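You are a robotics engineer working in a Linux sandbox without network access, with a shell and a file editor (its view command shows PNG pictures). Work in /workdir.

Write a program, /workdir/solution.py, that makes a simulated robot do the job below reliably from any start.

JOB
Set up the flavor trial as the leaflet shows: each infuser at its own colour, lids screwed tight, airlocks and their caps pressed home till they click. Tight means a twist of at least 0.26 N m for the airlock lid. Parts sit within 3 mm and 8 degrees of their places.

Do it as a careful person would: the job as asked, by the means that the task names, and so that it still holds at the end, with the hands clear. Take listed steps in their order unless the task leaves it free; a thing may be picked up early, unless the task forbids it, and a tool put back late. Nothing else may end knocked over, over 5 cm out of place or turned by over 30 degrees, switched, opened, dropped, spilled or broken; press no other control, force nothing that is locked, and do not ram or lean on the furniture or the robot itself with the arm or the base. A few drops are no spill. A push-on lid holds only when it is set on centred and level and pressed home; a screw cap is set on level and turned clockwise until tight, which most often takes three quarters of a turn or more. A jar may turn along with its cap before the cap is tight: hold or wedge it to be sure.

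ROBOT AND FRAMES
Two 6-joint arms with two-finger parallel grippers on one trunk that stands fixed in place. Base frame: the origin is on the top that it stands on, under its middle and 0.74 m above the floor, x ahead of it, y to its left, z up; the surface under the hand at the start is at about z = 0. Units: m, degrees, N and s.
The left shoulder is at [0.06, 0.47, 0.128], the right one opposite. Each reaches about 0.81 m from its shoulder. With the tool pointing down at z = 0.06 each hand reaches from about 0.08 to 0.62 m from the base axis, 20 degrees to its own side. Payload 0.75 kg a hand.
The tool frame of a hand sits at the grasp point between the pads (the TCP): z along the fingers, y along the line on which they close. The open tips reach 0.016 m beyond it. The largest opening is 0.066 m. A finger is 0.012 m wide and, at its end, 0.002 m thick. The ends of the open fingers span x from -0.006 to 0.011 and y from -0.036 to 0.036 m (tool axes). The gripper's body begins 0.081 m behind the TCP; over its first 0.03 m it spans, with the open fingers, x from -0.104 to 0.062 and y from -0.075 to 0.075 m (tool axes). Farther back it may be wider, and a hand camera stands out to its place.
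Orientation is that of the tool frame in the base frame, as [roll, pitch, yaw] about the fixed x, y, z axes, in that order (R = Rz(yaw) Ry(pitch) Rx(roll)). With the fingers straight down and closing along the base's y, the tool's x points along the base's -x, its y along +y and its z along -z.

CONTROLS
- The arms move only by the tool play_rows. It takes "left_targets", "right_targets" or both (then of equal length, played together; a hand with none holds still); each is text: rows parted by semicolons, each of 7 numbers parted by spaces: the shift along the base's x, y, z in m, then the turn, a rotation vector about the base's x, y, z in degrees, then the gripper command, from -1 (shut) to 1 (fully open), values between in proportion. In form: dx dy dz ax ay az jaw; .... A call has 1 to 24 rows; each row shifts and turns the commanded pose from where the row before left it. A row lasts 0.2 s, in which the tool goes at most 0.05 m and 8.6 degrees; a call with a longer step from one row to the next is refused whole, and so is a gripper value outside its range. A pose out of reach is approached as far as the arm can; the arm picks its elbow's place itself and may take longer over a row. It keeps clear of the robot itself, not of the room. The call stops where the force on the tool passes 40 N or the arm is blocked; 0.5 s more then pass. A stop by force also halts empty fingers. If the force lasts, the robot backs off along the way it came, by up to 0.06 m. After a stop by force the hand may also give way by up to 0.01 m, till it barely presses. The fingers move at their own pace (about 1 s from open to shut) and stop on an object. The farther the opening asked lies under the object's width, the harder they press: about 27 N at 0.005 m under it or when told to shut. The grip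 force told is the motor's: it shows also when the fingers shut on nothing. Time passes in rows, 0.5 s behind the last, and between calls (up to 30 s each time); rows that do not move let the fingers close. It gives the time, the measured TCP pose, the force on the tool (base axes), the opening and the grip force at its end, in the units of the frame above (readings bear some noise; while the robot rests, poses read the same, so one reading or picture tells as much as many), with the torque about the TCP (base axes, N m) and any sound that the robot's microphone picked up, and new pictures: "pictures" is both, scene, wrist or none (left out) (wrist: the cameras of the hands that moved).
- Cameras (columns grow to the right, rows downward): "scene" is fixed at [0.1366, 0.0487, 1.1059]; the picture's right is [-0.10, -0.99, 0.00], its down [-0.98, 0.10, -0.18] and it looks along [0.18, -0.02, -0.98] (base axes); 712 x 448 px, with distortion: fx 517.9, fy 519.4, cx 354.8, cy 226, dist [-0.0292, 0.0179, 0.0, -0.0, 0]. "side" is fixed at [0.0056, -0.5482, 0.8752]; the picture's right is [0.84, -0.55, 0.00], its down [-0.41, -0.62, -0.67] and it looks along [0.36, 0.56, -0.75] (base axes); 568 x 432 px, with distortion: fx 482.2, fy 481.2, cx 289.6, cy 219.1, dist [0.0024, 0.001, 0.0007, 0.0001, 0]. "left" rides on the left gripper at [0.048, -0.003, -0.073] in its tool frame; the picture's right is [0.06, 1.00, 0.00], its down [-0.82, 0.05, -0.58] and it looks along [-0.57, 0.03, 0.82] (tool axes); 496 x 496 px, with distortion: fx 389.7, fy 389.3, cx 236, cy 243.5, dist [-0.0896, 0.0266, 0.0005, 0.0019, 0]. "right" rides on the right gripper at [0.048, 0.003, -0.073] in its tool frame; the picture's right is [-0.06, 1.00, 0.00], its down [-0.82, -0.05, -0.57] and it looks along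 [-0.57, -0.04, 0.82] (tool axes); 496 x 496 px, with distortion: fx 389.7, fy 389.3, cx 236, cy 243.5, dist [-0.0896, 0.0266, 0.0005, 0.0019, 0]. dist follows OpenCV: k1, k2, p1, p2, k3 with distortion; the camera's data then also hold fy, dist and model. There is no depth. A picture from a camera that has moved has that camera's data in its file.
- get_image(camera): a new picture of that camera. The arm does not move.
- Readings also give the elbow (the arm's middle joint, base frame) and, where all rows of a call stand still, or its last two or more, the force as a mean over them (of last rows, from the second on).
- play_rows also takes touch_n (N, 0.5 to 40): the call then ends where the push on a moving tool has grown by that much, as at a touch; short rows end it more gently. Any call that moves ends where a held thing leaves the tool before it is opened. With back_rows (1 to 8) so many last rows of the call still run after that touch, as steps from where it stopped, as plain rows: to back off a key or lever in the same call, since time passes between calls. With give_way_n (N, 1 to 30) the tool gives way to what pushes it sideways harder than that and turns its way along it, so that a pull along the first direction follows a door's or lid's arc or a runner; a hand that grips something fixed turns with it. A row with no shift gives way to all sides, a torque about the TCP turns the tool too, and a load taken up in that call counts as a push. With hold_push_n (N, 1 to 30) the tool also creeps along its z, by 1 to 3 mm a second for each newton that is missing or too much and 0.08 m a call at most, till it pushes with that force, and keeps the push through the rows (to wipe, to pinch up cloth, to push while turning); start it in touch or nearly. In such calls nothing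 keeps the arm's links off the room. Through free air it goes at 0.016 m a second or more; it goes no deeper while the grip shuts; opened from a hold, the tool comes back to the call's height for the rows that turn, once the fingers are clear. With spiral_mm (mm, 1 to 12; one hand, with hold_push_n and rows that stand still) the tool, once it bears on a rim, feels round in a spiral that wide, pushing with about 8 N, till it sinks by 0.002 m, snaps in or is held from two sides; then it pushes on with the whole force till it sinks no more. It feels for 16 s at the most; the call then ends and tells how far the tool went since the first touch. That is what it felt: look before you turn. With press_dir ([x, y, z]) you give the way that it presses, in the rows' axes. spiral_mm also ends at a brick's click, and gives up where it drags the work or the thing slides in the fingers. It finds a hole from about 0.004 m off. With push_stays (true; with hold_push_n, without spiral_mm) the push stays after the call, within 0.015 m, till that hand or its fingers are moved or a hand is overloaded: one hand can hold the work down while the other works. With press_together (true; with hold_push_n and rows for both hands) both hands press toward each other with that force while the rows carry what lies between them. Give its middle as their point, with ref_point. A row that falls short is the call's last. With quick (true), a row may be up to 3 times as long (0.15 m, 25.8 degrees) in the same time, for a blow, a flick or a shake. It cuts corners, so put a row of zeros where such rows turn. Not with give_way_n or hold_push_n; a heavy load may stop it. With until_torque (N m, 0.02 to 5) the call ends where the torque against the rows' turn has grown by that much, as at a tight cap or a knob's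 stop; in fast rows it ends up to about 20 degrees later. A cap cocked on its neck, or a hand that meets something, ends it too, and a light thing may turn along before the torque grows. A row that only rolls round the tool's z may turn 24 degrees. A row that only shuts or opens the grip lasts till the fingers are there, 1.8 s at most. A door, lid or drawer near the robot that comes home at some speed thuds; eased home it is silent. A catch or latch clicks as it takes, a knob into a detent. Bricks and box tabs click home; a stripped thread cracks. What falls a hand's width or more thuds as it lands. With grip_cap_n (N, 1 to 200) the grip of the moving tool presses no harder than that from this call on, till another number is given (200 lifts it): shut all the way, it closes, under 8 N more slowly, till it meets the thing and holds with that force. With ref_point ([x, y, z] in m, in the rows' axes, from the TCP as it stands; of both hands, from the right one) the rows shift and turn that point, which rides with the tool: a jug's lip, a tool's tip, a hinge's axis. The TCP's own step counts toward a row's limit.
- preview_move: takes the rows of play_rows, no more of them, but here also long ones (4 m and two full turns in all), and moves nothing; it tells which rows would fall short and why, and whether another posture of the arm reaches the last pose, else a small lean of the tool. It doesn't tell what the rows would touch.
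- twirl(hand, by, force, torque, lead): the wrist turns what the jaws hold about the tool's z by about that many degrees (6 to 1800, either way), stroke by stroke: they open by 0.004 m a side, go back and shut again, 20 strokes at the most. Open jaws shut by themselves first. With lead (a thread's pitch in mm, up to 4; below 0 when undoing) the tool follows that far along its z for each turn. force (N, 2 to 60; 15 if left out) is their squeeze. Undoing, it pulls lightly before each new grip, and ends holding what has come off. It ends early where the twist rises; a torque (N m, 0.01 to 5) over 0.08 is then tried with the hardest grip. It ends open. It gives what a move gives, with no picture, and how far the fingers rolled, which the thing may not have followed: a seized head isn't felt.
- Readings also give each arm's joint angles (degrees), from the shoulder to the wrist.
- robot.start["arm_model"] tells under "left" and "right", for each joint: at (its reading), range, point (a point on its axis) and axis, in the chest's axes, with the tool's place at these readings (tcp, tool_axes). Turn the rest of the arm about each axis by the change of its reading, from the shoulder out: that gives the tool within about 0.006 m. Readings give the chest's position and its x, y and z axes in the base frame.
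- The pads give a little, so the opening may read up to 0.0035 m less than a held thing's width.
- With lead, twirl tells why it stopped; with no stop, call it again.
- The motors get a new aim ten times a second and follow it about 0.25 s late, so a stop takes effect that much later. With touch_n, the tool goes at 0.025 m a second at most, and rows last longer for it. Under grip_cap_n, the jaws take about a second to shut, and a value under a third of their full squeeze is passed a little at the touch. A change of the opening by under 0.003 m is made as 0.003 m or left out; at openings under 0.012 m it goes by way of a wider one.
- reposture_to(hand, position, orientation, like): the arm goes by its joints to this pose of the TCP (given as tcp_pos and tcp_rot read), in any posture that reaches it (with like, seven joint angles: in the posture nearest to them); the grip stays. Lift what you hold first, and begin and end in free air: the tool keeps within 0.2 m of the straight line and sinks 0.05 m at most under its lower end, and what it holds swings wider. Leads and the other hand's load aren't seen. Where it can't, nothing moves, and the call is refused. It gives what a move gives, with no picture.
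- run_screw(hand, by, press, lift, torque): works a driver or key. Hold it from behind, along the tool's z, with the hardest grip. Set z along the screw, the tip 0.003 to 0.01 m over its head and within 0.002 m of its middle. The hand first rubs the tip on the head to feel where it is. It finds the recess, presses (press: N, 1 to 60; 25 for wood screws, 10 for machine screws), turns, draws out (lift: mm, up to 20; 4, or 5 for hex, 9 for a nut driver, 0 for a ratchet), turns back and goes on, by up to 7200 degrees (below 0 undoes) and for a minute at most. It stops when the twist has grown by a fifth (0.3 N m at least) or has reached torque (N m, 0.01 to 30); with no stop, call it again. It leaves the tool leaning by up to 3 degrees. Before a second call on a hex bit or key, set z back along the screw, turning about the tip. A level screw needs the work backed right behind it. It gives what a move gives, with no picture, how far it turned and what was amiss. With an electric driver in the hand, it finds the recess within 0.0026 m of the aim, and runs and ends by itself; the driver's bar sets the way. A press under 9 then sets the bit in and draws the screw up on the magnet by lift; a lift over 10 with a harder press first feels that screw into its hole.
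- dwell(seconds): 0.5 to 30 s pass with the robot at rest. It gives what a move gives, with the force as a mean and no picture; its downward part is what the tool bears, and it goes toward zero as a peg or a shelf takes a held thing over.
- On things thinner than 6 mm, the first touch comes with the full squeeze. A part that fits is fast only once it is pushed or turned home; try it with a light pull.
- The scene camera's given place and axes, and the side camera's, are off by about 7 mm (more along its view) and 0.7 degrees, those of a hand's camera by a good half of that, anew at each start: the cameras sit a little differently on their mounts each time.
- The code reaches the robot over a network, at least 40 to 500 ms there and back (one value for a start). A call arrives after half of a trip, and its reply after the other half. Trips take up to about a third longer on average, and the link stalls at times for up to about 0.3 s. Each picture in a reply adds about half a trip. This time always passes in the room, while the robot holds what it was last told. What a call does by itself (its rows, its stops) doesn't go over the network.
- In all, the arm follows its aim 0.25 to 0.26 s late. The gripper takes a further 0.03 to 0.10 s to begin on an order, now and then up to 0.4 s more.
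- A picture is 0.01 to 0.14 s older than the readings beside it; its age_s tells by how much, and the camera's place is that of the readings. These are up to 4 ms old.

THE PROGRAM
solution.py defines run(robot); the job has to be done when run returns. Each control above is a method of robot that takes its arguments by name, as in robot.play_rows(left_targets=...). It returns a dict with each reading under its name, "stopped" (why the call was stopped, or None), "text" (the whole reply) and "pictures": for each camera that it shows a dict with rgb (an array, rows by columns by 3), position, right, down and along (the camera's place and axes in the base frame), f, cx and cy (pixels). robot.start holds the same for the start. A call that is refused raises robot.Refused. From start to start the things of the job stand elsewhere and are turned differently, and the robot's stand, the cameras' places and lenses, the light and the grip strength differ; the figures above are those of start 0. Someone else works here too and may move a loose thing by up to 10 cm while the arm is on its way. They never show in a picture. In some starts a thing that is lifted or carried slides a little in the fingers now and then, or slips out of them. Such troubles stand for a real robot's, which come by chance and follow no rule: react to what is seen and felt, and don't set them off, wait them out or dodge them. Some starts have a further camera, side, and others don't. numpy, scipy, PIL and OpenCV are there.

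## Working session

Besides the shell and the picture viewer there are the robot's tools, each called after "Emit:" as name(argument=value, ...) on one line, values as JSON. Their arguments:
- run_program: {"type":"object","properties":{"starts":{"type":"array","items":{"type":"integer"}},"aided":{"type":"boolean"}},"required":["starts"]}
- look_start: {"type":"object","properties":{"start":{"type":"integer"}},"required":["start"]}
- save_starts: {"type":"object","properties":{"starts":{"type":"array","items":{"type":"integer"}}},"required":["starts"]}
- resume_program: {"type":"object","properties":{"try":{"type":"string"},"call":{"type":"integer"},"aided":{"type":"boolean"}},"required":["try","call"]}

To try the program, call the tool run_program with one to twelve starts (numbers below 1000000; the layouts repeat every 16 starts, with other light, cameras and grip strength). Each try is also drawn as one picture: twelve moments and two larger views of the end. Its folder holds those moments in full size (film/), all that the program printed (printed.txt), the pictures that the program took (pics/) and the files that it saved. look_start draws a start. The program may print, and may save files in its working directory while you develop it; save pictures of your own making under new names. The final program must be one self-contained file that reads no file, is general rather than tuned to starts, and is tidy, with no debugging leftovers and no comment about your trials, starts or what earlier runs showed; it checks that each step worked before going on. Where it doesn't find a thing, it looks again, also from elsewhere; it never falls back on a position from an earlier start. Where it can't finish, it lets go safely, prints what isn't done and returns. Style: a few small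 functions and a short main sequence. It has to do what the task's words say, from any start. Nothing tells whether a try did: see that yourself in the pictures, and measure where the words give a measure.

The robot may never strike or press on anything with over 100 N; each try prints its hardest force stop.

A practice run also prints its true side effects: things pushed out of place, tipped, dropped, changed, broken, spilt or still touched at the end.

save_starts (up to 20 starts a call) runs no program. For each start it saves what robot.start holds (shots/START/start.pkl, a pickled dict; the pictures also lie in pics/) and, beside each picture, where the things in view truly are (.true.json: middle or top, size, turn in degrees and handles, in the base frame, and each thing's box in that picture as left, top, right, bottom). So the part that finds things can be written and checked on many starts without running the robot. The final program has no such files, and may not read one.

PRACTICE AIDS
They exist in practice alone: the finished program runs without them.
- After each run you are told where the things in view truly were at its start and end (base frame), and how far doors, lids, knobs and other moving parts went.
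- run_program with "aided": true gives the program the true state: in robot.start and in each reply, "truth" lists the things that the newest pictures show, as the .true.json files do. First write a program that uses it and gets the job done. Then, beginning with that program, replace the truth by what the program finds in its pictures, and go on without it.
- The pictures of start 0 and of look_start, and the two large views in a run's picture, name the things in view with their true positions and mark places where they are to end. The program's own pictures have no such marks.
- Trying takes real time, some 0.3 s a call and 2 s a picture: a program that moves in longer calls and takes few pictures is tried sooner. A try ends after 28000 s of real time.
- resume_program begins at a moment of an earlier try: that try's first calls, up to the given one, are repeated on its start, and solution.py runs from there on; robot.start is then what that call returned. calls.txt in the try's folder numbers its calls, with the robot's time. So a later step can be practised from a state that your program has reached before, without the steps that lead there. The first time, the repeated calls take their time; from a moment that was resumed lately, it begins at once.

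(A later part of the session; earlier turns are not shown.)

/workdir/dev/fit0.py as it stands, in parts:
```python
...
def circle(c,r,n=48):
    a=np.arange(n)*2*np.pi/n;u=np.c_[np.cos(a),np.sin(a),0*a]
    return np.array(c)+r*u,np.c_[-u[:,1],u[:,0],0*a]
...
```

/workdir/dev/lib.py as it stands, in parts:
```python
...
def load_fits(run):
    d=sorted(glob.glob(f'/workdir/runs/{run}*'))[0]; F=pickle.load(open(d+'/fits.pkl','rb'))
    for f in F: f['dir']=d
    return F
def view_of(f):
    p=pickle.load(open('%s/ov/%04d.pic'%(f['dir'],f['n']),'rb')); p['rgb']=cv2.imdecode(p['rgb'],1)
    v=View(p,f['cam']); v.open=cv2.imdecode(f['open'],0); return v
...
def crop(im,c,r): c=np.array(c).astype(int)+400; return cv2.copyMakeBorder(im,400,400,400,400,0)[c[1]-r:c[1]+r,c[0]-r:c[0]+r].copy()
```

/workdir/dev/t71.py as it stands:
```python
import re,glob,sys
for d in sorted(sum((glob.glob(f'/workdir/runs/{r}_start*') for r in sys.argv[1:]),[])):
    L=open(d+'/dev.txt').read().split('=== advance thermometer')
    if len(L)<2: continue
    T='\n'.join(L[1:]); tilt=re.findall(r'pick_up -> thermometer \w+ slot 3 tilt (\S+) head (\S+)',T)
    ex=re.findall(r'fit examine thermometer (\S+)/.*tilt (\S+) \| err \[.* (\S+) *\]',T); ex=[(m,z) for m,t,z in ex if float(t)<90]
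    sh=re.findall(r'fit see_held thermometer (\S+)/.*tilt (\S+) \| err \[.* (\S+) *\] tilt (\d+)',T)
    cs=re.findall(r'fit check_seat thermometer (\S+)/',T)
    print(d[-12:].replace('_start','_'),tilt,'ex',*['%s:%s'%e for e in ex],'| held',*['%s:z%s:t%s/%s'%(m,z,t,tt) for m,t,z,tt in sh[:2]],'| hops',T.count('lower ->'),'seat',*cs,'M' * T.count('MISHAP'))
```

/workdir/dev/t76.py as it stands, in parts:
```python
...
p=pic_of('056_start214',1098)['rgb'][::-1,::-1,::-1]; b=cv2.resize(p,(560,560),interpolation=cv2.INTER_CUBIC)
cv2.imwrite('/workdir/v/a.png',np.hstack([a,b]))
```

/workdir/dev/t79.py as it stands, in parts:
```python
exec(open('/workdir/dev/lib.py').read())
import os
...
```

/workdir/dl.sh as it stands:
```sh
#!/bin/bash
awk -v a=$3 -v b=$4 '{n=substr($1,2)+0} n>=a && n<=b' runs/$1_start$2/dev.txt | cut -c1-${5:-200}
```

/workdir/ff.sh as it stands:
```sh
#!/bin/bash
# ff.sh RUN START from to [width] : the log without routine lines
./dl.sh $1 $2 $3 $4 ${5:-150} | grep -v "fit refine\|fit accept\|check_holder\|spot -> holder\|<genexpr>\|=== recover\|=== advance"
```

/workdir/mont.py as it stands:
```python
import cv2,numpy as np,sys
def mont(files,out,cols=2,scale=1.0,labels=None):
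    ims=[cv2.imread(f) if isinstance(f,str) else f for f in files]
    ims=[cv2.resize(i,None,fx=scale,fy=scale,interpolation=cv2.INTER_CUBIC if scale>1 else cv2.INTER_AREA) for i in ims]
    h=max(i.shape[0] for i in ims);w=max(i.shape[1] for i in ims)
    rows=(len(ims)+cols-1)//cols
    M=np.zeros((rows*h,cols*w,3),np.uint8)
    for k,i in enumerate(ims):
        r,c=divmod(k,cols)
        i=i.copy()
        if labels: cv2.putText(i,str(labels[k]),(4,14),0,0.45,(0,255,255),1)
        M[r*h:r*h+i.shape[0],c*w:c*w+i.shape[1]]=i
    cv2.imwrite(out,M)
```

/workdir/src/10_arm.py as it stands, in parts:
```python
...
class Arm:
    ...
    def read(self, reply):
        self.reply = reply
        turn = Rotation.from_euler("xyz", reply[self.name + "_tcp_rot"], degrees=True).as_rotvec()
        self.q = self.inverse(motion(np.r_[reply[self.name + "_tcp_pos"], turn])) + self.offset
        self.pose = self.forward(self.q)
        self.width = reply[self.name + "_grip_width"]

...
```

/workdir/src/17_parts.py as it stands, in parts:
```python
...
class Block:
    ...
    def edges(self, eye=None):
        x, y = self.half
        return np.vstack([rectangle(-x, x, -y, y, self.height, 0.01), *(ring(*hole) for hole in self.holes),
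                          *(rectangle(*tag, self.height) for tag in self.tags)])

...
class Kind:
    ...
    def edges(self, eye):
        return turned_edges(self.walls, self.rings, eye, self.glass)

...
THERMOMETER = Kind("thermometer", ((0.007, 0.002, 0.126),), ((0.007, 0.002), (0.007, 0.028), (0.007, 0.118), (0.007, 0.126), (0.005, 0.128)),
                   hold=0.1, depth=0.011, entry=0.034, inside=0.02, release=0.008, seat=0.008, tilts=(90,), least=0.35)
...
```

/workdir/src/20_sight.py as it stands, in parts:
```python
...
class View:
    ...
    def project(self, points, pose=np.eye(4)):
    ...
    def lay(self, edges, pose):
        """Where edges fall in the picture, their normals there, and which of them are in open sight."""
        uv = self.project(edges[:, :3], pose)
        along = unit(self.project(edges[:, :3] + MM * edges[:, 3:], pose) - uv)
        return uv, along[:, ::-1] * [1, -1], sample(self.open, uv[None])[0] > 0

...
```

Emit:
run_program(starts=[215,216,217,219,220,221,224,227,228,230,234,238], aided=true)

```text
start 215: the program ran to its end; ended at 1891 s after 1250 calls; force stops 0; side effects: none; picture: runs/057_start215/film.png
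truly, at the start (base frame, m): jar holder middle [0.335, 0.007, 0.017], turned -90.0 degrees; trial jar middle [0.076, 0.213, 0.048], turned -156.0 degrees; ginger infuser middle [0.483, 0.378, 0.024], turned 29.0 degrees; airlock bell middle [0.465, -0.34, 0.019], turned -33.0 degrees; trial jar middle [0.227, 0.419, 0.048], turned 15.0 degrees; berry infuser middle [0.138, 0.306, 0.024], turned -101.0 degrees; airlock bell middle [0.412, -0.284, 0.019], turned -67.0 degrees; trial jar middle [0.48, 0.156, 0.048], turned -66.0 degrees; mint infuser middle [0.268, 0.33, 0.024], turned 93.0 degrees; airlock bell middle [0.154, -0.116, 0.019], turned -102.0 degrees; stick thermometer middle [0.473, -0.107, 0.067], turned -89.0 degrees; airlock lid middle [0.204, -0.222, 0.011], turned -111.0 degrees; airlock body middle [0.418, -0.029, 0.026], turned 25.0 degrees; airlock cap middle [0.238, 0.262, 0.006], turned 163.0 degrees; airlock lid middle [0.34, -0.24, 0.011], turned 48.0 degrees; airlock body middle [0.368, 0.278, 0.018], turned -144.0 degrees
truly, at the end (base frame, m): jar holder middle [0.332, 0.007, 0.017], turned -90.0 degrees; trial jar middle [0.335, 0.029, 0.056], turned 111.0 degrees; ginger infuser middle [0.336, 0.124, 0.083], turned -81.0 degrees; airlock bell middle [0.334, -0.064, 0.154], turned -31.0 degrees; trial jar middle [0.336, 0.124, 0.056], turned -93.0 degrees; berry infuser middle [0.335, 0.029, 0.083], turned -84.0 degrees; airlock bell middle [0.333, 0.028, 0.154], turned 108.0 degrees; trial jar middle [0.335, -0.065, 0.056], turned 61.0 degrees; mint infuser middle [0.335, -0.065, 0.083], turned 117.0 degrees; airlock bell middle [0.335, 0.123, 0.154], turned -105.0 degrees; stick thermometer middle [0.335, -0.133, 0.072],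 turned -81.0 degrees; airlock lid middle [0.335, 0.029, 0.103], turned -31.0 degrees; airlock body middle [0.335, -0.065, 0.136], turned 150.0 degrees; airlock cap middle [0.336, 0.124, 0.173], turned 163.0 degrees; airlock lid middle [0.335, -0.065, 0.103], turned 117.0 degrees; airlock body middle [0.335, 0.029, 0.136], turned -28.0 degrees
Trying again: the airlock body is not where it was
Trying again: the hand has met something
Trying again: the airlock cap sits askew
The flavor trial is set up.

start 216: the program ran to its end; ended at 2350 s after 1500 calls; force stops 0; side effects: trial thermometer is still touched; picture: runs/057_start216/film.png
truly, at the start (base frame, m): jar holder middle [0.32, 0.016, 0.017], turned -91.0 degrees; trial jar middle [0.36, 0.405, 0.048], turned -80.0 degrees; ginger infuser middle [0.504, 0.378, 0.024], turned -116.0 degrees; airlock bell middle [0.115, -0.104, 0.019], turned 174.0 degrees; trial jar middle [0.596, 0.239, 0.048], turned -110.0 degrees; berry infuser middle [0.269, 0.269, 0.024], turned 80.0 degrees; airlock bell middle [0.465, -0.159, 0.019], turned 108.0 degrees; trial jar middle [0.113, 0.28, 0.048], turned -108.0 degrees; mint infuser middle [0.391, 0.295, 0.024], turned 65.0 degrees; airlock bell middle [0.518, 0.095, 0.019], turned 99.0 degrees; stick thermometer middle [0.45, -0.062, 0.067], turned -77.0 degrees; airlock lid middle [0.201, -0.196, 0.011], turned -3.0 degrees; airlock body middle [0.511, 0.162, 0.018], turned 24.0 degrees; airlock cap middle [0.1, 0.064, 0.006], turned 164.0 degrees; airlock lid middle [0.286, -0.258, 0.011], turned -90.0 degrees; airlock body middle [0.48, 0.221, 0.018], turned 66.0 degrees
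truly, at the end (base frame, m): jar holder middle [0.319, 0.015, 0.017], turned -92.0 degrees; trial jar middle [0.326, 0.132, 0.056], turned 172.0 degrees; ginger infuser middle [0.326, 0.132, 0.083], turned 138.0 degrees; airlock bell middle [0.324, 0.039, 0.154], turned -176.0 degrees; trial jar middle [0.32, -0.058, 0.056], turned 141.0 degrees; berry infuser middle [0.323, 0.037, 0.083], turned -19.0 degrees; airlock bell middle [0.318, -0.057, 0.154], turned -52.0 degrees; trial jar middle [0.323, 0.038, 0.056], turned 148.0 degrees; mint infuser middle [0.32, -0.057, 0.082], turned 111.0 degrees; airlock bell middle [0.324, 0.131, 0.154], turned 107.0 degrees; stick thermometer middle [0.222, -0.624, 0.312], turned -162.0 degrees; airlock lid middle [0.326, 0.132, 0.103], turned 65.0 degrees; airlock body middle [0.32, -0.058, 0.136], turned 137.0 degrees; airlock cap middle [0.323, 0.038, 0.173], turned 64.0 degrees; airlock lid middle [0.323, 0.038, 0.103], turned -19.0 degrees; airlock body middle [0.326, 0.132, 0.136], turned 91.0 degrees
Trying again: the airlock cap sits askew
Trying again: the airlock cap sits askew
Trying again: the thermometer does not go in
Trying again: the thermometer does not go in
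Trying again: the thermometer's place is out of reach
Trying again: the thermometer's place is out of reach
Trying again: the thermometer's place is out of reach
Trying again: the thermometer's place is out of reach
Trying again: the thermometer's place is out of reach
Trying again: the thermometer's place is out of reach
Not done: thermometer

start 217: the program ran to its end; ended at 1423 s after 1029 calls; force stops 0; side effects: none; picture: runs/057_start217/film.png
truly, at the start (base frame, m): jar holder middle [0.28, -0.01, 0.017], turned -90.0 degrees; trial jar middle [0.162, 0.219, 0.048], turned 166.0 degrees; ginger infuser middle [0.389, 0.414, 0.024], turned 64.0 degrees; airlock bell middle [0.481, -0.311, 0.019], turned 141.0 degrees; trial jar middle [0.063, 0.223, 0.048], turned 109.0 degrees; berry infuser middle [0.268, 0.331, 0.024], turned -98.0 degrees; airlock bell middle [0.337, -0.347, 0.019], turned 121.0 degrees; trial jar middle [0.431, 0.211, 0.048], turned 179.0 degrees; mint infuser middle [0.349, 0.229, 0.024], turned 45.0 degrees; airlock bell middle [0.359, -0.193, 0.019], turned -38.0 degrees; stick thermometer middle [0.373, -0.094, 0.067], turned -86.0 degrees; airlock lid middle [0.106, -0.272, 0.011], turned -106.0 degrees; airlock body middle [0.461, -0.225, 0.018], turned 63.0 degrees; airlock cap middle [0.128, 0.129, 0.006], turned 86.0 degrees; airlock lid middle [0.36, -0.275, 0.011], turned -111.0 degrees; airlock body middle [0.252, 0.201, 0.018], turned 166.0 degrees
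truly, at the end (base frame, m): jar holder middle [0.279, -0.011, 0.017], turned -90.0 degrees; trial jar middle [0.283, 0.012, 0.056], turned 61.0 degrees; ginger infuser middle [0.283, 0.106, 0.082], turned -45.0 degrees; airlock bell middle [0.281, 0.01, 0.154], turned -12.0 degrees; trial jar middle [0.283, 0.107, 0.056], turned 0.0 degrees; berry infuser middle [0.283, 0.011, 0.083], turned 152.0 degrees; airlock bell middle [0.284, -0.082, 0.154], turned 123.0 degrees; trial jar middle [0.283, -0.084, 0.056], turned -147.0 degrees; mint infuser middle [0.282, -0.084, 0.083], turned 64.0 degrees; airlock bell middle [0.285, 0.106, 0.154], turned -143.0 degrees; stick thermometer middle [0.282, -0.151, 0.072], turned -84.0 degrees; airlock lid middle [0.283, 0.012, 0.103], turned 71.0 degrees; airlock body middle [0.283, 0.012, 0.136], turned -166.0 degrees; airlock cap middle [0.283, 0.107, 0.173], turned 87.0 degrees; airlock lid middle [0.283, -0.084, 0.103], turned -39.0 degrees; airlock body middle [0.283, 0.107, 0.136], turned 4.0 degrees
The flavor trial is set up.

start 219: the program ran to its end; ended at 1549 s after 1042 calls; force stops 0; side effects: none; picture: runs/057_start219/film.png
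truly, at the start (base frame, m): jar holder middle [0.28, -0.01, 0.017], turned -90.0 degrees; trial jar middle [0.189, -0.09, 0.048], turned -112.0 degrees; ginger infuser middle [0.523, 0.257, 0.024], turned -47.0 degrees; airlock bell middle [0.178, -0.182, 0.019], turned -142.0 degrees; trial jar middle [0.371, 0.31, 0.048], turned -4.0 degrees; berry infuser middle [0.139, 0.33, 0.024], turned 22.0 degrees; airlock bell middle [0.355, -0.137, 0.019], turned 59.0 degrees; trial jar middle [0.385, 0.194, 0.048], turned -32.0 degrees; mint infuser middle [0.294, 0.24, 0.024], turned -154.0 degrees; airlock bell middle [0.469, -0.086, 0.019], turned -45.0 degrees; stick thermometer middle [0.405, -0.1, 0.067], turned -90.0 degrees; airlock lid middle [0.075, -0.164, 0.011], turned 87.0 degrees; airlock body middle [0.362, 0.03, 0.018], turned 162.0 degrees; airlock cap middle [0.136, 0.121, 0.006], turned -71.0 degrees; airlock lid middle [0.17, -0.262, 0.011], turned 118.0 degrees; airlock body middle [0.464, 0.109, 0.018], turned -151.0 degrees
truly, at the end (base frame, m): jar holder middle [0.279, -0.011, 0.017], turned -91.0 degrees; trial jar middle [0.281, -0.083, 0.056], turned 151.0 degrees; ginger infuser middle [0.284, 0.107, 0.083], turned -134.0 degrees; airlock bell middle [0.282, 0.012, 0.154], turned 10.0 degrees; trial jar middle [0.284, 0.107, 0.056], turned -91.0 degrees; berry infuser middle [0.283, 0.013, 0.083], turned 28.0 degrees; airlock bell middle [0.28, -0.084, 0.154], turned 58.0 degrees; trial jar middle [0.283, 0.012, 0.056], turned -124.0 degrees; mint infuser middle [0.281, -0.082, 0.082], turned -154.0 degrees; airlock bell middle [0.283, 0.105, 0.154], turned -43.0 degrees; stick thermometer middle [0.281, -0.15, 0.072], turned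 -89.0 degrees; airlock lid middle [0.284, 0.107, 0.103], turned -179.0 degrees; airlock body middle [0.283, 0.012, 0.136], turned -125.0 degrees; airlock cap middle [0.284, 0.107, 0.173], turned -71.0 degrees; airlock lid middle [0.283, 0.012, 0.103], turned -38.0 degrees; airlock body middle [0.284, 0.107, 0.136], turned 8.0 degrees
Trying again: the airlock body does not lie as it seemed
Trying again: the airlock body does not lie as it seemed
Trying again: the airlock bell does not lie as it seemed
The flavor trial is set up.

start 220: the program ran to its end; ended at 1601 s after 1010 calls; force stops 0; side effects: none; picture: runs/057_start220/film.png
truly, at the start (base frame, m): jar holder middle [0.291, -0.011, 0.017], turned -90.0 degrees; trial jar middle [0.111, 0.317, 0.048], turned 90.0 degrees; ginger infuser middle [0.371, 0.258, 0.024], turned -18.0 degrees; airlock bell middle [0.192, -0.193, 0.019], turned -38.0 degrees; trial jar middle [0.098, 0.193, 0.048], turned -2.0 degrees; berry infuser middle [0.234, 0.373, 0.024], turned -11.0 degrees; airlock bell middle [0.09, -0.271, 0.019], turned -167.0 degrees; trial jar middle [0.185, 0.224, 0.048], turned -102.0 degrees; mint infuser middle [0.386, 0.388, 0.024], turned -152.0 degrees; airlock bell middle [0.201, -0.367, 0.019], turned -73.0 degrees; stick thermometer middle [0.389, -0.045, 0.067], turned -91.0 degrees; airlock lid middle [0.055, -0.134, 0.011], turned 95.0 degrees; airlock body middle [0.476, 0.134, 0.018], turned -13.0 degrees; airlock cap middle [0.105, 0.006, 0.006], turned 6.0 degrees; airlock lid middle [0.31, -0.263, 0.011], turned -109.0 degrees; airlock body middle [0.475, 0.248, 0.018], turned -124.0 degrees
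truly, at the end (base frame, m): jar holder middle [0.29, -0.012, 0.017], turned -90.0 degrees; trial jar middle [0.294, 0.106, 0.056], turned -29.0 degrees; ginger infuser middle [0.294, 0.106, 0.082], turned -137.0 degrees; airlock bell middle [0.292, 0.105, 0.154], turned 61.0 degrees; trial jar middle [0.294, -0.084, 0.056], turned -70.0 degrees; berry infuser middle [0.295, 0.012, 0.083], turned -1.0 degrees; airlock bell middle [0.292, 0.012, 0.154], turned -42.0 degrees; trial jar middle [0.294, 0.011, 0.056], turned 152.0 degrees; mint infuser middle [0.295, -0.084, 0.082], turned -157.0 degrees; airlock bell middle [0.292, -0.083, 0.154], turned 31.0 degrees; stick thermometer middle [0.294, -0.151, 0.072], turned -94.0 degrees; airlock lid middle [0.294, 0.106, 0.103], turned 149.0 degrees; airlock body middle [0.294, 0.011, 0.136], turned 178.0 degrees; airlock cap middle [0.294, 0.011, 0.173], turned 137.0 degrees; airlock lid middle [0.294, -0.084, 0.103], turned -21.0 degrees; airlock body middle [0.294, 0.106, 0.136], turned 18.0 degrees
The flavor trial is set up.

start 221: the program ran to its end; ended at 1670 s after 1187 calls; force stops 0; side effects: none; picture: runs/057_start221/film.png
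truly, at the start (base frame, m): jar holder middle [0.356, 0.0, 0.017], turned -89.0 degrees; trial jar middle [0.182, 0.176, 0.048], turned -23.0 degrees; ginger infuser middle [0.584, 0.286, 0.024], turned 57.0 degrees; airlock bell middle [0.23, -0.206, 0.019], turned -86.0 degrees; trial jar middle [0.243, -0.088, 0.048], turned 104.0 degrees; berry infuser middle [0.26, 0.296, 0.024], turned 88.0 degrees; airlock bell middle [0.451, -0.348, 0.019], turned -50.0 degrees; trial jar middle [0.521, 0.183, 0.048], turned 6.0 degrees; mint infuser middle [0.351, 0.237, 0.024], turned 171.0 degrees; airlock bell middle [0.341, -0.342, 0.019], turned 31.0 degrees; stick thermometer middle [0.455, -0.1, 0.067], turned -90.0 degrees; airlock lid middle [0.093, -0.22, 0.011], turned 82.0 degrees; airlock body middle [0.507, -0.161, 0.018], turned 125.0 degrees; airlock cap middle [0.254, 0.054, 0.006], turned -72.0 degrees; airlock lid middle [0.348, -0.266, 0.011], turned -165.0 degrees; airlock body middle [0.527, 0.063, 0.018], turned -131.0 degrees
truly, at the end (base frame, m): jar holder middle [0.357, -0.002, 0.017], turned -90.0 degrees; trial jar middle [0.36, 0.02, 0.056], turned -127.0 degrees; ginger infuser middle [0.36, 0.116, 0.082], turned 40.0 degrees; airlock bell middle [0.358, 0.116, 0.154], turned -84.0 degrees; trial jar middle [0.361, -0.074, 0.056], turned 116.0 degrees; berry infuser middle [0.36, 0.021, 0.083], turned 98.0 degrees; airlock bell middle [0.359, -0.073, 0.154], turned -50.0 degrees; trial jar middle [0.36, 0.116, 0.056], turned -120.0 degrees; mint infuser middle [0.36, -0.074, 0.083], turned 171.0 degrees; airlock bell middle [0.36, 0.02, 0.154], turned -141.0 degrees; stick thermometer middle [0.361, -0.141, 0.072], turned -90.0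 degrees; airlock lid middle [0.36, 0.116, 0.103], turned -126.0 degrees; airlock body middle [0.361, -0.074, 0.136], turned 163.0 degrees; airlock cap middle [0.36, 0.116, 0.173], turned 28.0 degrees; airlock lid middle [0.361, -0.074, 0.103], turned -88.0 degrees; airlock body middle [0.36, 0.02, 0.136], turned -162.0 degrees
Trying again: the jar is not where it was
The flavor trial is set up.

start 224: the program ran to its end; ended at 1525 s after 1150 calls; force stops 0; side effects: none; picture: runs/057_start224/film.png
truly, at the start (base frame, m): jar holder middle [0.33, 0.04, 0.017], turned -90.0 degrees; trial jar middle [0.13, 0.026, 0.048], turned -160.0 degrees; ginger infuser middle [0.456, 0.291, 0.024], turned 6.0 degrees; airlock bell middle [0.479, -0.149, 0.019], turned 89.0 degrees; trial jar middle [0.384, 0.421, 0.048], turned -169.0 degrees; berry infuser middle [0.279, 0.444, 0.024], turned 23.0 degrees; airlock bell middle [0.524, -0.013, 0.019], turned 76.0 degrees; trial jar middle [0.489, 0.406, 0.048], turned -41.0 degrees; mint infuser middle [0.343, 0.323, 0.024], turned -74.0 degrees; airlock bell middle [0.093, -0.085, 0.019], turned 157.0 degrees; stick thermometer middle [0.455, -0.05, 0.067], turned -90.0 degrees; airlock lid middle [0.233, -0.248, 0.011], turned 132.0 degrees; airlock body middle [0.407, 0.162, 0.018], turned -156.0 degrees; airlock cap middle [0.235, 0.197, 0.006], turned 169.0 degrees; airlock lid middle [0.337, -0.193, 0.011], turned -29.0 degrees; airlock body middle [0.484, 0.2, 0.018], turned 142.0 degrees
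truly, at the end (base frame, m): jar holder middle [0.329, 0.04, 0.017], turned -90.0 degrees; trial jar middle [0.333, -0.032, 0.056], turned -150.0 degrees; ginger infuser middle [0.333, 0.158, 0.083], turned -118.0 degrees; airlock bell middle [0.333, -0.031, 0.154], turned 88.0 degrees; trial jar middle [0.333, 0.158, 0.056], turned 63.0 degrees; berry infuser middle [0.332, 0.063, 0.083], turned -89.0 degrees; airlock bell middle [0.331, 0.158, 0.154], turned 76.0 degrees; trial jar middle [0.333, 0.063, 0.056], turned -152.0 degrees; mint infuser middle [0.333, -0.033, 0.083], turned -32.0 degrees; airlock bell middle [0.333, 0.063, 0.154], turned -158.0 degrees; stick thermometer middle [0.332, -0.099, 0.072], turned -88.0 degrees; airlock lid middle [0.333, -0.032, 0.103], turned -42.0 degrees; airlock body middle [0.333, 0.063, 0.136], turned 166.0 degrees; airlock cap middle [0.333, 0.158, 0.173], turned 168.0 degrees; airlock lid middle [0.333, 0.063, 0.103], turned 40.0 degrees; airlock body middle [0.333, 0.158, 0.136], turned -120.0 degrees
The flavor trial is set up.

start 227: the program ran to its end; ended at 1480 s after 963 calls; force stops 0; side effects: none; picture: runs/057_start227/film.png
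truly, at the start (base frame, m): jar holder middle [0.277, 0.012, 0.017], turned 89.0 degrees; trial jar middle [0.188, 0.253, 0.048], turned -95.0 degrees; ginger infuser middle [0.391, 0.359, 0.024], turned -97.0 degrees; airlock bell middle [0.202, -0.12, 0.019], turned -112.0 degrees; trial jar middle [0.567, 0.199, 0.048], turned 136.0 degrees; berry infuser middle [0.201, 0.359, 0.024], turned 80.0 degrees; airlock bell middle [0.384, -0.335, 0.019], turned -156.0 degrees; trial jar middle [0.386, 0.192, 0.048], turned 57.0 degrees; mint infuser middle [0.292, 0.265, 0.024], turned -116.0 degrees; airlock bell middle [0.503, -0.072, 0.019], turned -129.0 degrees; stick thermometer middle [0.388, -0.082, 0.067], turned -101.0 degrees; airlock lid middle [0.178, -0.302, 0.011], turned 70.0 degrees; airlock body middle [0.476, 0.243, 0.018], turned -176.0 degrees; airlock cap middle [0.124, 0.043, 0.006], turned -60.0 degrees; airlock lid middle [0.285, -0.235, 0.011], turned -41.0 degrees; airlock body middle [0.137, 0.146, 0.018], turned 102.0 degrees
truly, at the end (base frame, m): jar holder middle [0.276, 0.014, 0.017], turned 88.0 degrees; trial jar middle [0.274, 0.086, 0.056], turned 152.0 degrees; ginger infuser middle [0.268, -0.103, 0.083], turned -79.0 degrees; airlock bell middle [0.27, -0.009, 0.154], turned -109.0 degrees; trial jar middle [0.271, -0.009, 0.056], turned 51.0 degrees; berry infuser middle [0.271, -0.009, 0.083], turned 80.0 degrees; airlock bell middle [0.269, -0.104, 0.154], turned -152.0 degrees; trial jar middle [0.268, -0.104, 0.056], turned -59.0 degrees; mint infuser middle [0.274, 0.085, 0.082], turned 130.0 degrees; airlock bell middle [0.273, 0.084, 0.154], turned -117.0 degrees; stick thermometer middle [0.276, 0.153, 0.072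], turned -99.0 degrees; airlock lid middle [0.268, -0.104, 0.103], turned 153.0 degrees; airlock body middle [0.274, 0.086, 0.136], turned -149.0 degrees; airlock cap middle [0.274, 0.086, 0.173], turned -58.0 degrees; airlock lid middle [0.271, -0.009, 0.103], turned 166.0 degrees; airlock body middle [0.271, -0.009, 0.136], turned 175.0 degrees
The flavor trial is set up.

start 228: the program ran to its end; ended at 1659 s after 1063 calls; force stops 0; side effects: none; picture: runs/057_start228/film.png
truly, at the start (base frame, m): jar holder middle [0.361, 0.053, 0.017], turned -85.0 degrees; trial jar middle [0.124, -0.035, 0.048], turned 73.0 degrees; ginger infuser middle [0.538, 0.287, 0.024], turned 89.0 degrees; airlock bell middle [0.209, -0.098, 0.019], turned -151.0 degrees; trial jar middle [0.299, 0.294, 0.048], turned 162.0 degrees; berry infuser middle [0.196, 0.317, 0.024], turned -60.0 degrees; airlock bell middle [0.125, -0.253, 0.019], turned -154.0 degrees; trial jar middle [0.127, 0.122, 0.048], turned 58.0 degrees; mint infuser middle [0.414, 0.287, 0.024], turned 7.0 degrees; airlock bell middle [0.172, -0.164, 0.019], turned 46.0 degrees; stick thermometer middle [0.455, -0.05, 0.067], turned -90.0 degrees; airlock lid middle [0.267, -0.17, 0.011], turned -94.0 degrees; airlock body middle [0.267, 0.414, 0.018], turned -79.0 degrees; airlock cap middle [0.219, 0.128, 0.006], turned 114.0 degrees; airlock lid middle [0.356, -0.209, 0.011], turned -103.0 degrees; airlock body middle [0.534, -0.072, 0.018], turned 155.0 degrees
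truly, at the end (base frame, m): jar holder middle [0.358, 0.051, 0.017], turned -86.0 degrees; trial jar middle [0.366, -0.021, 0.056], turned 66.0 degrees; ginger infuser middle [0.355, 0.169, 0.083], turned -9.0 degrees; airlock bell middle [0.352, 0.169, 0.154], turned -155.0 degrees; trial jar middle [0.354, 0.169, 0.056], turned 64.0 degrees; berry infuser middle [0.36, 0.073, 0.083], turned -79.0 degrees; airlock bell middle [0.365, -0.022, 0.154], turned -31.0 degrees; trial jar middle [0.36, 0.073, 0.056], turned -34.0 degrees; mint infuser middle [0.367, -0.021, 0.082], turned -33.0 degrees; airlock bell middle [0.362, 0.073, 0.154], turned 126.0 degrees; stick thermometer middle [0.37, -0.088, 0.072], turned -90.0 degrees; airlock lid middle [0.354, 0.169, 0.103], turned -18.0 degrees; airlock body middle [0.354, 0.169, 0.136], turned -11.0 degrees; airlock cap middle [0.354, 0.169, 0.173], turned 117.0 degrees; airlock lid middle [0.366, -0.021, 0.103], turned -37.0 degrees; airlock body middle [0.366, -0.021, 0.136], turned -159.0 degrees
The flavor trial is set up.

start 230: the program ran to its end; ended at 1470 s after 995 calls; force stops 0; side effects: none; picture: runs/057_start230/film.png
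truly, at the start (base frame, m): jar holder middle [0.37, 0.013, 0.017], turned -90.0 degrees; trial jar middle [0.127, 0.222, 0.048], turned 154.0 degrees; ginger infuser middle [0.495, 0.329, 0.024], turned 55.0 degrees; airlock bell middle [0.28, -0.12, 0.019], turned -124.0 degrees; trial jar middle [0.264, 0.468, 0.048], turned 89.0 degrees; berry infuser middle [0.234, 0.286, 0.024], turned -51.0 degrees; airlock bell middle [0.452, -0.275, 0.019], turned -162.0 degrees; trial jar middle [0.502, 0.214, 0.048], turned -93.0 degrees; mint infuser middle [0.392, 0.299, 0.024], turned -39.0 degrees; airlock bell middle [0.4, -0.247, 0.019], turned 143.0 degrees; stick thermometer middle [0.473, -0.073, 0.067], turned -97.0 degrees; airlock lid middle [0.171, -0.154, 0.011], turned -153.0 degrees; airlock body middle [0.315, 0.238, 0.018], turned -6.0 degrees; airlock cap middle [0.258, 0.155, 0.006], turned -83.0 degrees; airlock lid middle [0.276, -0.238, 0.011], turned -179.0 degrees; airlock body middle [0.49, -0.206, 0.018], turned -63.0 degrees
truly, at the end (base frame, m): jar holder middle [0.368, 0.012, 0.017], turned -91.0 degrees; trial jar middle [0.373, 0.035, 0.056], turned 32.0 degrees; ginger infuser middle [0.375, 0.131, 0.083], turned -36.0 degrees; airlock bell middle [0.373, 0.13, 0.154], turned -126.0 degrees; trial jar middle [0.374, 0.13, 0.056], turned -2.0 degrees; berry infuser middle [0.373, 0.036, 0.083], turned -63.0 degrees; airlock bell middle [0.369, -0.06, 0.154], turned 10.0 degrees; trial jar middle [0.37, -0.06, 0.056], turned 142.0 degrees; mint infuser middle [0.37, -0.06, 0.083], turned 6.0 degrees; airlock bell middle [0.372, 0.034, 0.154], turned -26.0 degrees; stick thermometer middle [0.37, -0.127, 0.072], turned -97.0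 degrees; airlock lid middle [0.373, 0.035, 0.103], turned -100.0 degrees; airlock body middle [0.374, 0.13, 0.136], turned 28.0 degrees; airlock cap middle [0.374, 0.13, 0.173], turned -83.0 degrees; airlock lid middle [0.37, -0.06, 0.103], turned -90.0 degrees; airlock body middle [0.37, -0.06, 0.136], turned 152.0 degrees
The flavor trial is set up.

start 234: the program ran to its end; ended at 1853 s after 1210 calls; force stops 0; side effects: none; picture: runs/057_start234/film.png
truly, at the start (base frame, m): jar holder middle [0.359, 0.054, 0.017], turned -95.0 degrees; trial jar middle [0.138, 0.222, 0.048], turned -179.0 degrees; ginger infuser middle [0.496, 0.319, 0.024], turned -126.0 degrees; airlock bell middle [0.059, -0.136, 0.019], turned 97.0 degrees; trial jar middle [0.583, 0.243, 0.048], turned -53.0 degrees; berry infuser middle [0.242, 0.306, 0.024], turned -81.0 degrees; airlock bell middle [0.149, -0.295, 0.019], turned -78.0 degrees; trial jar middle [0.394, 0.337, 0.048], turned -30.0 degrees; mint infuser middle [0.343, 0.461, 0.024], turned -98.0 degrees; airlock bell middle [0.354, -0.302, 0.019], turned -5.0 degrees; stick thermometer middle [0.48, -0.018, 0.067], turned -89.0 degrees; airlock lid middle [0.252, -0.219, 0.011], turned 149.0 degrees; airlock body middle [0.521, -0.109, 0.018], turned 176.0 degrees; airlock cap middle [0.147, 0.072, 0.006], turned 10.0 degrees; airlock lid middle [0.344, -0.208, 0.011], turned -99.0 degrees; airlock body middle [0.432, -0.18, 0.018], turned 166.0 degrees
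truly, at the end (base frame, m): jar holder middle [0.357, 0.053, 0.017], turned -95.0 degrees; trial jar middle [0.355, -0.019, 0.056], turned 48.0 degrees; ginger infuser middle [0.371, 0.171, 0.083], turned 143.0 degrees; airlock bell middle [0.371, 0.168, 0.154], turned 98.0 degrees; trial jar middle [0.363, 0.075, 0.056], turned -153.0 degrees; berry infuser middle [0.362, 0.075, 0.083], turned -98.0 degrees; airlock bell middle [0.362, 0.073, 0.154], turned 166.0 degrees; trial jar middle [0.371, 0.17, 0.056], turned -122.0 degrees; mint infuser middle [0.356, -0.019, 0.083], turned -115.0 degrees; airlock bell middle [0.354, -0.018, 0.154], turned 155.0 degrees; stick thermometer middle [0.349, -0.086, 0.072], turned -89.0 degrees; airlock lid middle [0.355, -0.019, 0.103], turned -120.0 degrees; airlock body middle [0.363, 0.075, 0.136], turned -170.0 degrees; airlock cap middle [0.363, 0.075, 0.173], turned 160.0 degrees; airlock lid middle [0.363, 0.075, 0.103], turned 37.0 degrees; airlock body middle [0.355, -0.019, 0.136], turned 142.0 degrees
Trying again: the infuser is not where it was
The flavor trial is set up.

start 238: the program ran to its end; ended at 2043 s after 1139 calls; force stops 0; side effects: none; picture: runs/057_start238/film.png
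truly, at the start (base frame, m): jar holder middle [0.341, 0.06, 0.017], turned -92.0 degrees; trial jar middle [0.109, 0.22, 0.048], turned -16.0 degrees; ginger infuser middle [0.434, 0.269, 0.024], turned 5.0 degrees; airlock bell middle [0.13, -0.222, 0.019], turned -30.0 degrees; trial jar middle [0.101, 0.307, 0.048], turned 180.0 degrees; berry infuser middle [0.332, 0.399, 0.024], turned -88.0 degrees; airlock bell middle [0.44, -0.284, 0.019], turned 2.0 degrees; trial jar middle [0.245, 0.26, 0.048], turned -163.0 degrees; mint infuser middle [0.507, 0.436, 0.024], turned -145.0 degrees; airlock bell middle [0.19, -0.225, 0.019], turned 66.0 degrees; stick thermometer middle [0.426, -0.034, 0.067], turned -90.0 degrees; airlock lid middle [0.259, -0.167, 0.011], turned -47.0 degrees; airlock body middle [0.501, -0.006, 0.018], turned -20.0 degrees; airlock cap middle [0.235, 0.179, 0.006], turned 43.0 degrees; airlock lid middle [0.367, -0.161, 0.011], turned -97.0 degrees; airlock body middle [0.523, 0.141, 0.018], turned -33.0 degrees
truly, at the end (base frame, m): jar holder middle [0.34, 0.058, 0.017], turned -93.0 degrees; trial jar middle [0.34, -0.015, 0.056], turned -75.0 degrees; ginger infuser middle [0.35, 0.176, 0.082], turned -88.0 degrees; airlock bell middle [0.351, 0.174, 0.154], turned -28.0 degrees; trial jar middle [0.35, 0.175, 0.056], turned 85.0 degrees; berry infuser middle [0.345, 0.08, 0.083], turned 166.0 degrees; airlock bell middle [0.339, -0.014, 0.154], turned -5.0 degrees; trial jar middle [0.345, 0.08, 0.056], turned 87.0 degrees; mint infuser middle [0.34, -0.015, 0.082], turned -145.0 degrees; airlock bell middle [0.344, 0.08, 0.154], turned -64.0 degrees; stick thermometer middle [0.336, -0.082, 0.072], turned -90.0 degrees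; airlock lid middle [0.34, -0.015, 0.103], turned 36.0 degrees; airlock body middle [0.34, -0.015, 0.136], turned -35.0 degrees; airlock cap middle [0.35, 0.175, 0.173], turned 40.0 degrees; airlock lid middle [0.345, 0.08, 0.103], turned 27.0 degrees; airlock body middle [0.35, 0.175, 0.136], turned -121.0 degrees
Trying again: a part slipped out of the left hand
Trying again: a part slipped out of the left hand
Trying again: the jar is not found
Trying again: a part slipped out of the left hand
Trying again: the hand has met something
The flavor trial is set up.
```

```bash
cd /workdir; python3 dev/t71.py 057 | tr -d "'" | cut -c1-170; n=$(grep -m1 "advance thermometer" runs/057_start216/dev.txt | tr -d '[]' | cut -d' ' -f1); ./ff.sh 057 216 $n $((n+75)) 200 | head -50
```

```text
057_215 [(24, 40)] ex 0.59:-1.3 0.60:-1.1 | held 0.57:z0.7:t1.4/1 0.53:z2.7:t4.1/1 | hops 9 seat 0.58 0.57 
057_216 [(24, 60)] ex 0.64:-1.5 0.59:-1.6 | held 0.59:z0.6:t2.5/1 0.56:z1.5:t4.3/1 | hops 34 seat MMMMMMMM
057_217 [(24, 110)] ex 0.51:0.6 0.53:1.1 | held 0.52:z1.2:t1.1/1 0.53:z1.2:t1.1/1 | hops 1 seat 0.58 0.58 
057_219 [(24, 60)] ex 0.64:0.1 0.62:0.7 | held 0.60:z2.4:t0.1/0 0.48:z3.6:t6.1/0 | hops 1 seat 0.53 0.49 
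057_220 [(24, 130)] ex 0.45:-0.8 0.60:1.9 | held 0.64:z1.6:t1.0/1 0.55:z0.7:t1.4/1 | hops 1 seat 0.63 0.60 
057_221 [(24, 100)] ex 0.54:0.8 0.56:1.4 | held 0.51:z1.6:t0.6/0 0.51:z1.6:t0.6/0 | hops 1 seat 0.58 0.49 
057_224 [(24, 60)] ex 0.58:1.2 0.61:1.4 | held 0.40:z13.:t5.3/2 0.57:z0.9:t4.8/2 | hops 9 seat 0.59 0.58 
057_227 [(36, -90)] ex 0.53:0.2 0.61:-0. | held 0.56:z1.7:t2.6/0 0.56:z2.2:t3.8/0 | hops 2 seat 0.56 0.56 
057_228 [(24, 100)] ex 0.53:0.8 0.54:1.7 | held 0.54:z1.9:t0.3/0 0.54:z1.9:t0.3/0 | hops 1 seat 0.60 0.60 
057_230 [(24, 100)] ex 0.58:0.7 0.61:0.7 | held 0.62:z1.:t0.2/0 0.62:z0.9:t0.3/0 | hops 1 seat 0.61 0.61 
057_234 [(24, 30)] ex 0.55:0.6 0.55:0.5 | held 0.56:z1.5:t1.7/2 0.56:z1.5:t1.7/2 | hops 1 seat 0.51 0.51 
057_238 [(24, 110)] ex 0.52:1.8 0.52:2. | held 0.58:z0.9:t1.4/1 0.58:z0.9:t1.4/1 | hops 1 seat 0.61 0.61 
[1124]    press 23 [-3.6 -1.4 20. ] F [ -8.1 -11.1  -6. ] Mz -0.11 w 12.0 g 0
[1124] pick_up thermometer right slot 3 tilt 24 head 60 open 30 cost 1.6 turn True at [450.8 -64.7  66.7]
[1127]   fit examine thermometer 0.64/0.69 moved [-0.3 -3.  -1.2] tilt 0.5 | err [ 0.4 -5.7 -1.5] tilt 0
[1131]   fit examine thermometer 0.59/0.77 moved [ 0.5 -0.1 -0.1] tilt 0.5 | err [ 0.9 -5.8 -1.6] tilt 0
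[1131]   fit examine thermometer 0.50/0.69 moved [-0.4 -0.6  0.6] tilt 179.5 | err [ 0.5 -6.4 -1.1] tilt 0
[1132] reach_in -> [0.7 1.1 1.1] F [-9.  -9.9 -1. ] Mz -0.01 w 30.4 g 0
[1133] pick_up -> thermometer right slot 3 tilt 24 head 60 open 30 cost 0.2 turn True at [450.9 -67.8  65.4] F [-1.9 -2.4  0.4] Mz 0.08 w 12.8 g 19 grasp off [4.8 0.  9.8]
[1137]   fit see_held thermometer 0.59/0.57 moved [ 1.3  2.9 -0.5] tilt 2.5 | err [ 0.7 -1.1  0.6] tilt 1
[1137]   fit see_held thermometer 0.56/0.60 moved [1.7 3.5 0.4] tilt 4.3 | err [ 1.1 -0.5  1.5] tilt 1
[1137]   fit see_place holder 0.76/0.22 moved [-0.5  0.2  0.4] tilt 0.1 | err [ 0.3 -3.3  0.4] tilt 0
[1145] lower -> None s(1.5,0.2,1.7) s(-0.9,0.3,-0.9) s(-0.3,0.6,0.1) 36(-1.1,-0.3,-1.0|4) 32(-0.1,1.2,0.6|6) 28(0.5,2.4,4.0|10) 25(1.6,3.9,7.2|11)
[1146]   fit see_held thermometer 0.52/0.53 moved [-1.4 -1.3  1.9] tilt 0.8 | err [ 1.7 -0.2  0.5] tilt 4
[1146]   fit see_held thermometer 0.43/0.63 moved [0.7 1.6 0.6] tilt 1.3 | err [ 3.9  2.7 -0.8] tilt 4
[1148]   fit see_held thermometer 0.51/0.61 moved [0.1 0.9 1.5] tilt 0.6 | err [ 1.7 -0.4 -0.6] tilt 3
[1148]   fit see_held thermometer 0.46/0.65 moved [ 2.2  3.8 -1.3] tilt 0.6 | err [ 3.8  2.6 -3.4] tilt 3
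[1156] lower -> None s(0.4,1.2,-0.2) s(-1.2,0.3,0.0) s(0.3,0.3,1.8) s(-0.1,0.1,1.2) 36(-0.4,-0.1,-0.7|3) 32(-0.1,0.5,2.1|8) 28(0.8,2.1,5.2|10)
[1157]   fit see_held thermometer 0.52/0.58 moved [-1.2 -1.1  0.5] tilt 0.9 | err [1.7 0.2 0.6] tilt 6
[1157]   fit see_held thermometer 0.52/0.55 moved [-1.  -0.7 -0.3] tilt 1.8 | err [ 1.9  0.6 -0.3] tilt 6
[1159]   fit see_held thermometer 0.49/0.61 moved [-0.7 -0.4  0.6] tilt 1.5 | err [1.7 0.  0.5] tilt 6
[1159]   fit see_held thermometer 0.42/0.68 moved [ 2.2  4.  -1.6] tilt 0.3 | err [ 4.6  4.4 -1.7] tilt 6
[1167] lower -> None s(0.6,-0.9,3.3) s(0.0,1.0,-1.2) s(1.1,0.2,0.6) s(0.8,-0.6,-0.3) 36(-0.7,-0.3,-0.5|4) 32(-0.1,0.9,2.2|8) 28(1.0,2.7,5.4|11)
[1168]   fit see_held thermometer 0.51/0.54 moved [-1.3 -1.1  0.3] tilt 1.5 | err [2.  0.6 0.5] tilt 7
[1168]   fit see_held thermometer 0.40/0.64 moved [ 2.1  4.  -2.1] tilt 0.2 | err [ 5.4  5.7 -1.9] tilt 7
[1170]   fit see_held thermometer 0.49/0.56 moved [-0.9 -0.8  0.2] tilt 3.3 | err [1.3 0.3 0.5] tilt 8
[1170]   fit see_held thermometer 0.50/0.54 moved [-1.  -0.9  0.1] tilt 3.4 | err [1.2 0.2 0.5] tilt 8
[1178] lower -> None s(-1.2,-0.2,1.6) s(1.1,0.9,-0.7) s(0.6,1.0,1.0) s(0.5,0.8,0.9) 36(-0.1,0.5,-1.3|6) 32(1.1,2.4,2.1|8) 28(1.7,3.4,5.2|11)
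[1179]   fit see_held thermometer 0.55/0.53 moved [-0.9 -0.3 -0.1] tilt 1.1 | err [ 1.6  1.5 -0. ] tilt 7
[1179]   fit see_held thermometer 0.50/0.61 moved [-1.  -0.4 14.8] tilt 1.1 | err [ 1.5  1.5 14.8] tilt 7
[1181]   fit see_held thermometer 0.50/0.53 moved [-0.2  0.1  0.1] tilt 2.0 | err [1.5 0.5 0.7] tilt 7
[1181]   fit see_held thermometer 0.43/0.66 moved [ 3.1  5.3 -2.1] tilt 0.4 | err [ 4.8  5.7 -1.6] tilt 7
[1186] lower -> None s(-0.0,-0.4,1.3) 36(0.0,0.4,1.6|4) 32(0.6,1.5,2.5|6) 28(1.3,2.8,5.6|10)
[1187]   fit see_held thermometer 0.42/0.61 moved [0.8 2.  1.4] tilt 4.1 | err [3.4 2.9 1.8] tilt 6
[1187]   fit see_held thermometer 0.42/0.63 moved [ 2.8  5.  -2.1] tilt 1.1 | err [ 5.5  5.9 -1.7] tilt 6
[1189]   fit see_held thermometer 0.44/0.60 moved [ 1.3  2.6 -0.7] tilt 0.3 | err [3.  2.7 0.1] tilt 7
[1189]   fit see_held thermometer 0.45/0.63 moved [ 2.6  4.7 -1.9] tilt 0.3 | err [ 4.4  4.8 -1.1] tilt 7
[1195] lower -> None s(2.8,-0.2,1.8) s(-0.5,0.1,0.8) 36(-0.8,-0.1,-0.6|4) 32(-0.1,0.7,1.4|6) 28(1.0,2.5,4.7|10)
[1196]   fit see_held thermometer 0.51/0.53 moved [-1.8 -2.1  0.5] tilt 1.5 | err [2.8 2.1 0. ] tilt 8
[1196]   fit see_held thermometer 0.40/0.63 moved [ 1.1  2.1 -1.5] tilt 0.9 | err [ 5.6  6.2 -2. ] tilt 8
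[1198]   fit see_held thermometer 0.43/0.60 moved [ 0.5  1.1 -0.7] tilt 2.0 | err [ 3.1  4.7 -2.2] tilt 9
[1198]   fit see_held thermometer 0.43/0.64 moved [ 1.6  2.8 -1.7] tilt 1.9 | err [ 4.2  6.4 -3.2] tilt 9
```

```bash
cd /workdir && n1=$(grep "fit see_held thermometer" runs/057_start215/dev.txt | head -1 | tr -d '[]' | cut -d' ' -f1); n2=$(grep "fit see_held thermometer" runs/057_start224/dev.txt | head -1 | tr -d '[]' | cut -d' ' -f1); n3=$(grep "fit see_held thermometer" runs/057_start230/dev.txt | head -1 | tr -d '[]' | cut -d' ' -f1); cat > dev/t80.py <<'EOF'
exec(open('/workdir/dev/lib.py').read())
ims=[]
for a in sys.argv[2].split(','):
    s,n=a.split(':'); f=[f for f in load_fits(sys.argv[1]+'_start'+s) if f['n']==int(n) and f['kind']=='thermometer'][0]; v=view_of(f); S=2.4
    c=v.project(np.array([[0,0,.095]]),f['pose'])[0]
    im=cv2.resize(crop(v.rgb[...,::-1],c,170)[:,120:220],None,fx=S,fy=S,interpolation=cv2.INTER_CUBIC); im=np.uint8(255*(im/255)**.7)
    uv,_,seen=v.lay(THERMOMETER.edges((inv(f['pose'])@v.pose)[:3,3]),f['pose'])
    for p,o in zip((uv-c.astype(int)+[50,170]+.5)*S,seen): cv2.circle(im,tuple(p.astype(int)),1,(0,255,0) if o else (255,0,255),-1)
    ims.append(im[::-1,::-1])
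cv2.imwrite('/workdir/v/a.png',np.hstack(ims))
EOF
python3 dev/t80.py 057 216:1137,216:1146,216:1170,215:$n1,224:$n2,230:$n3
```

```text
(no output)
```

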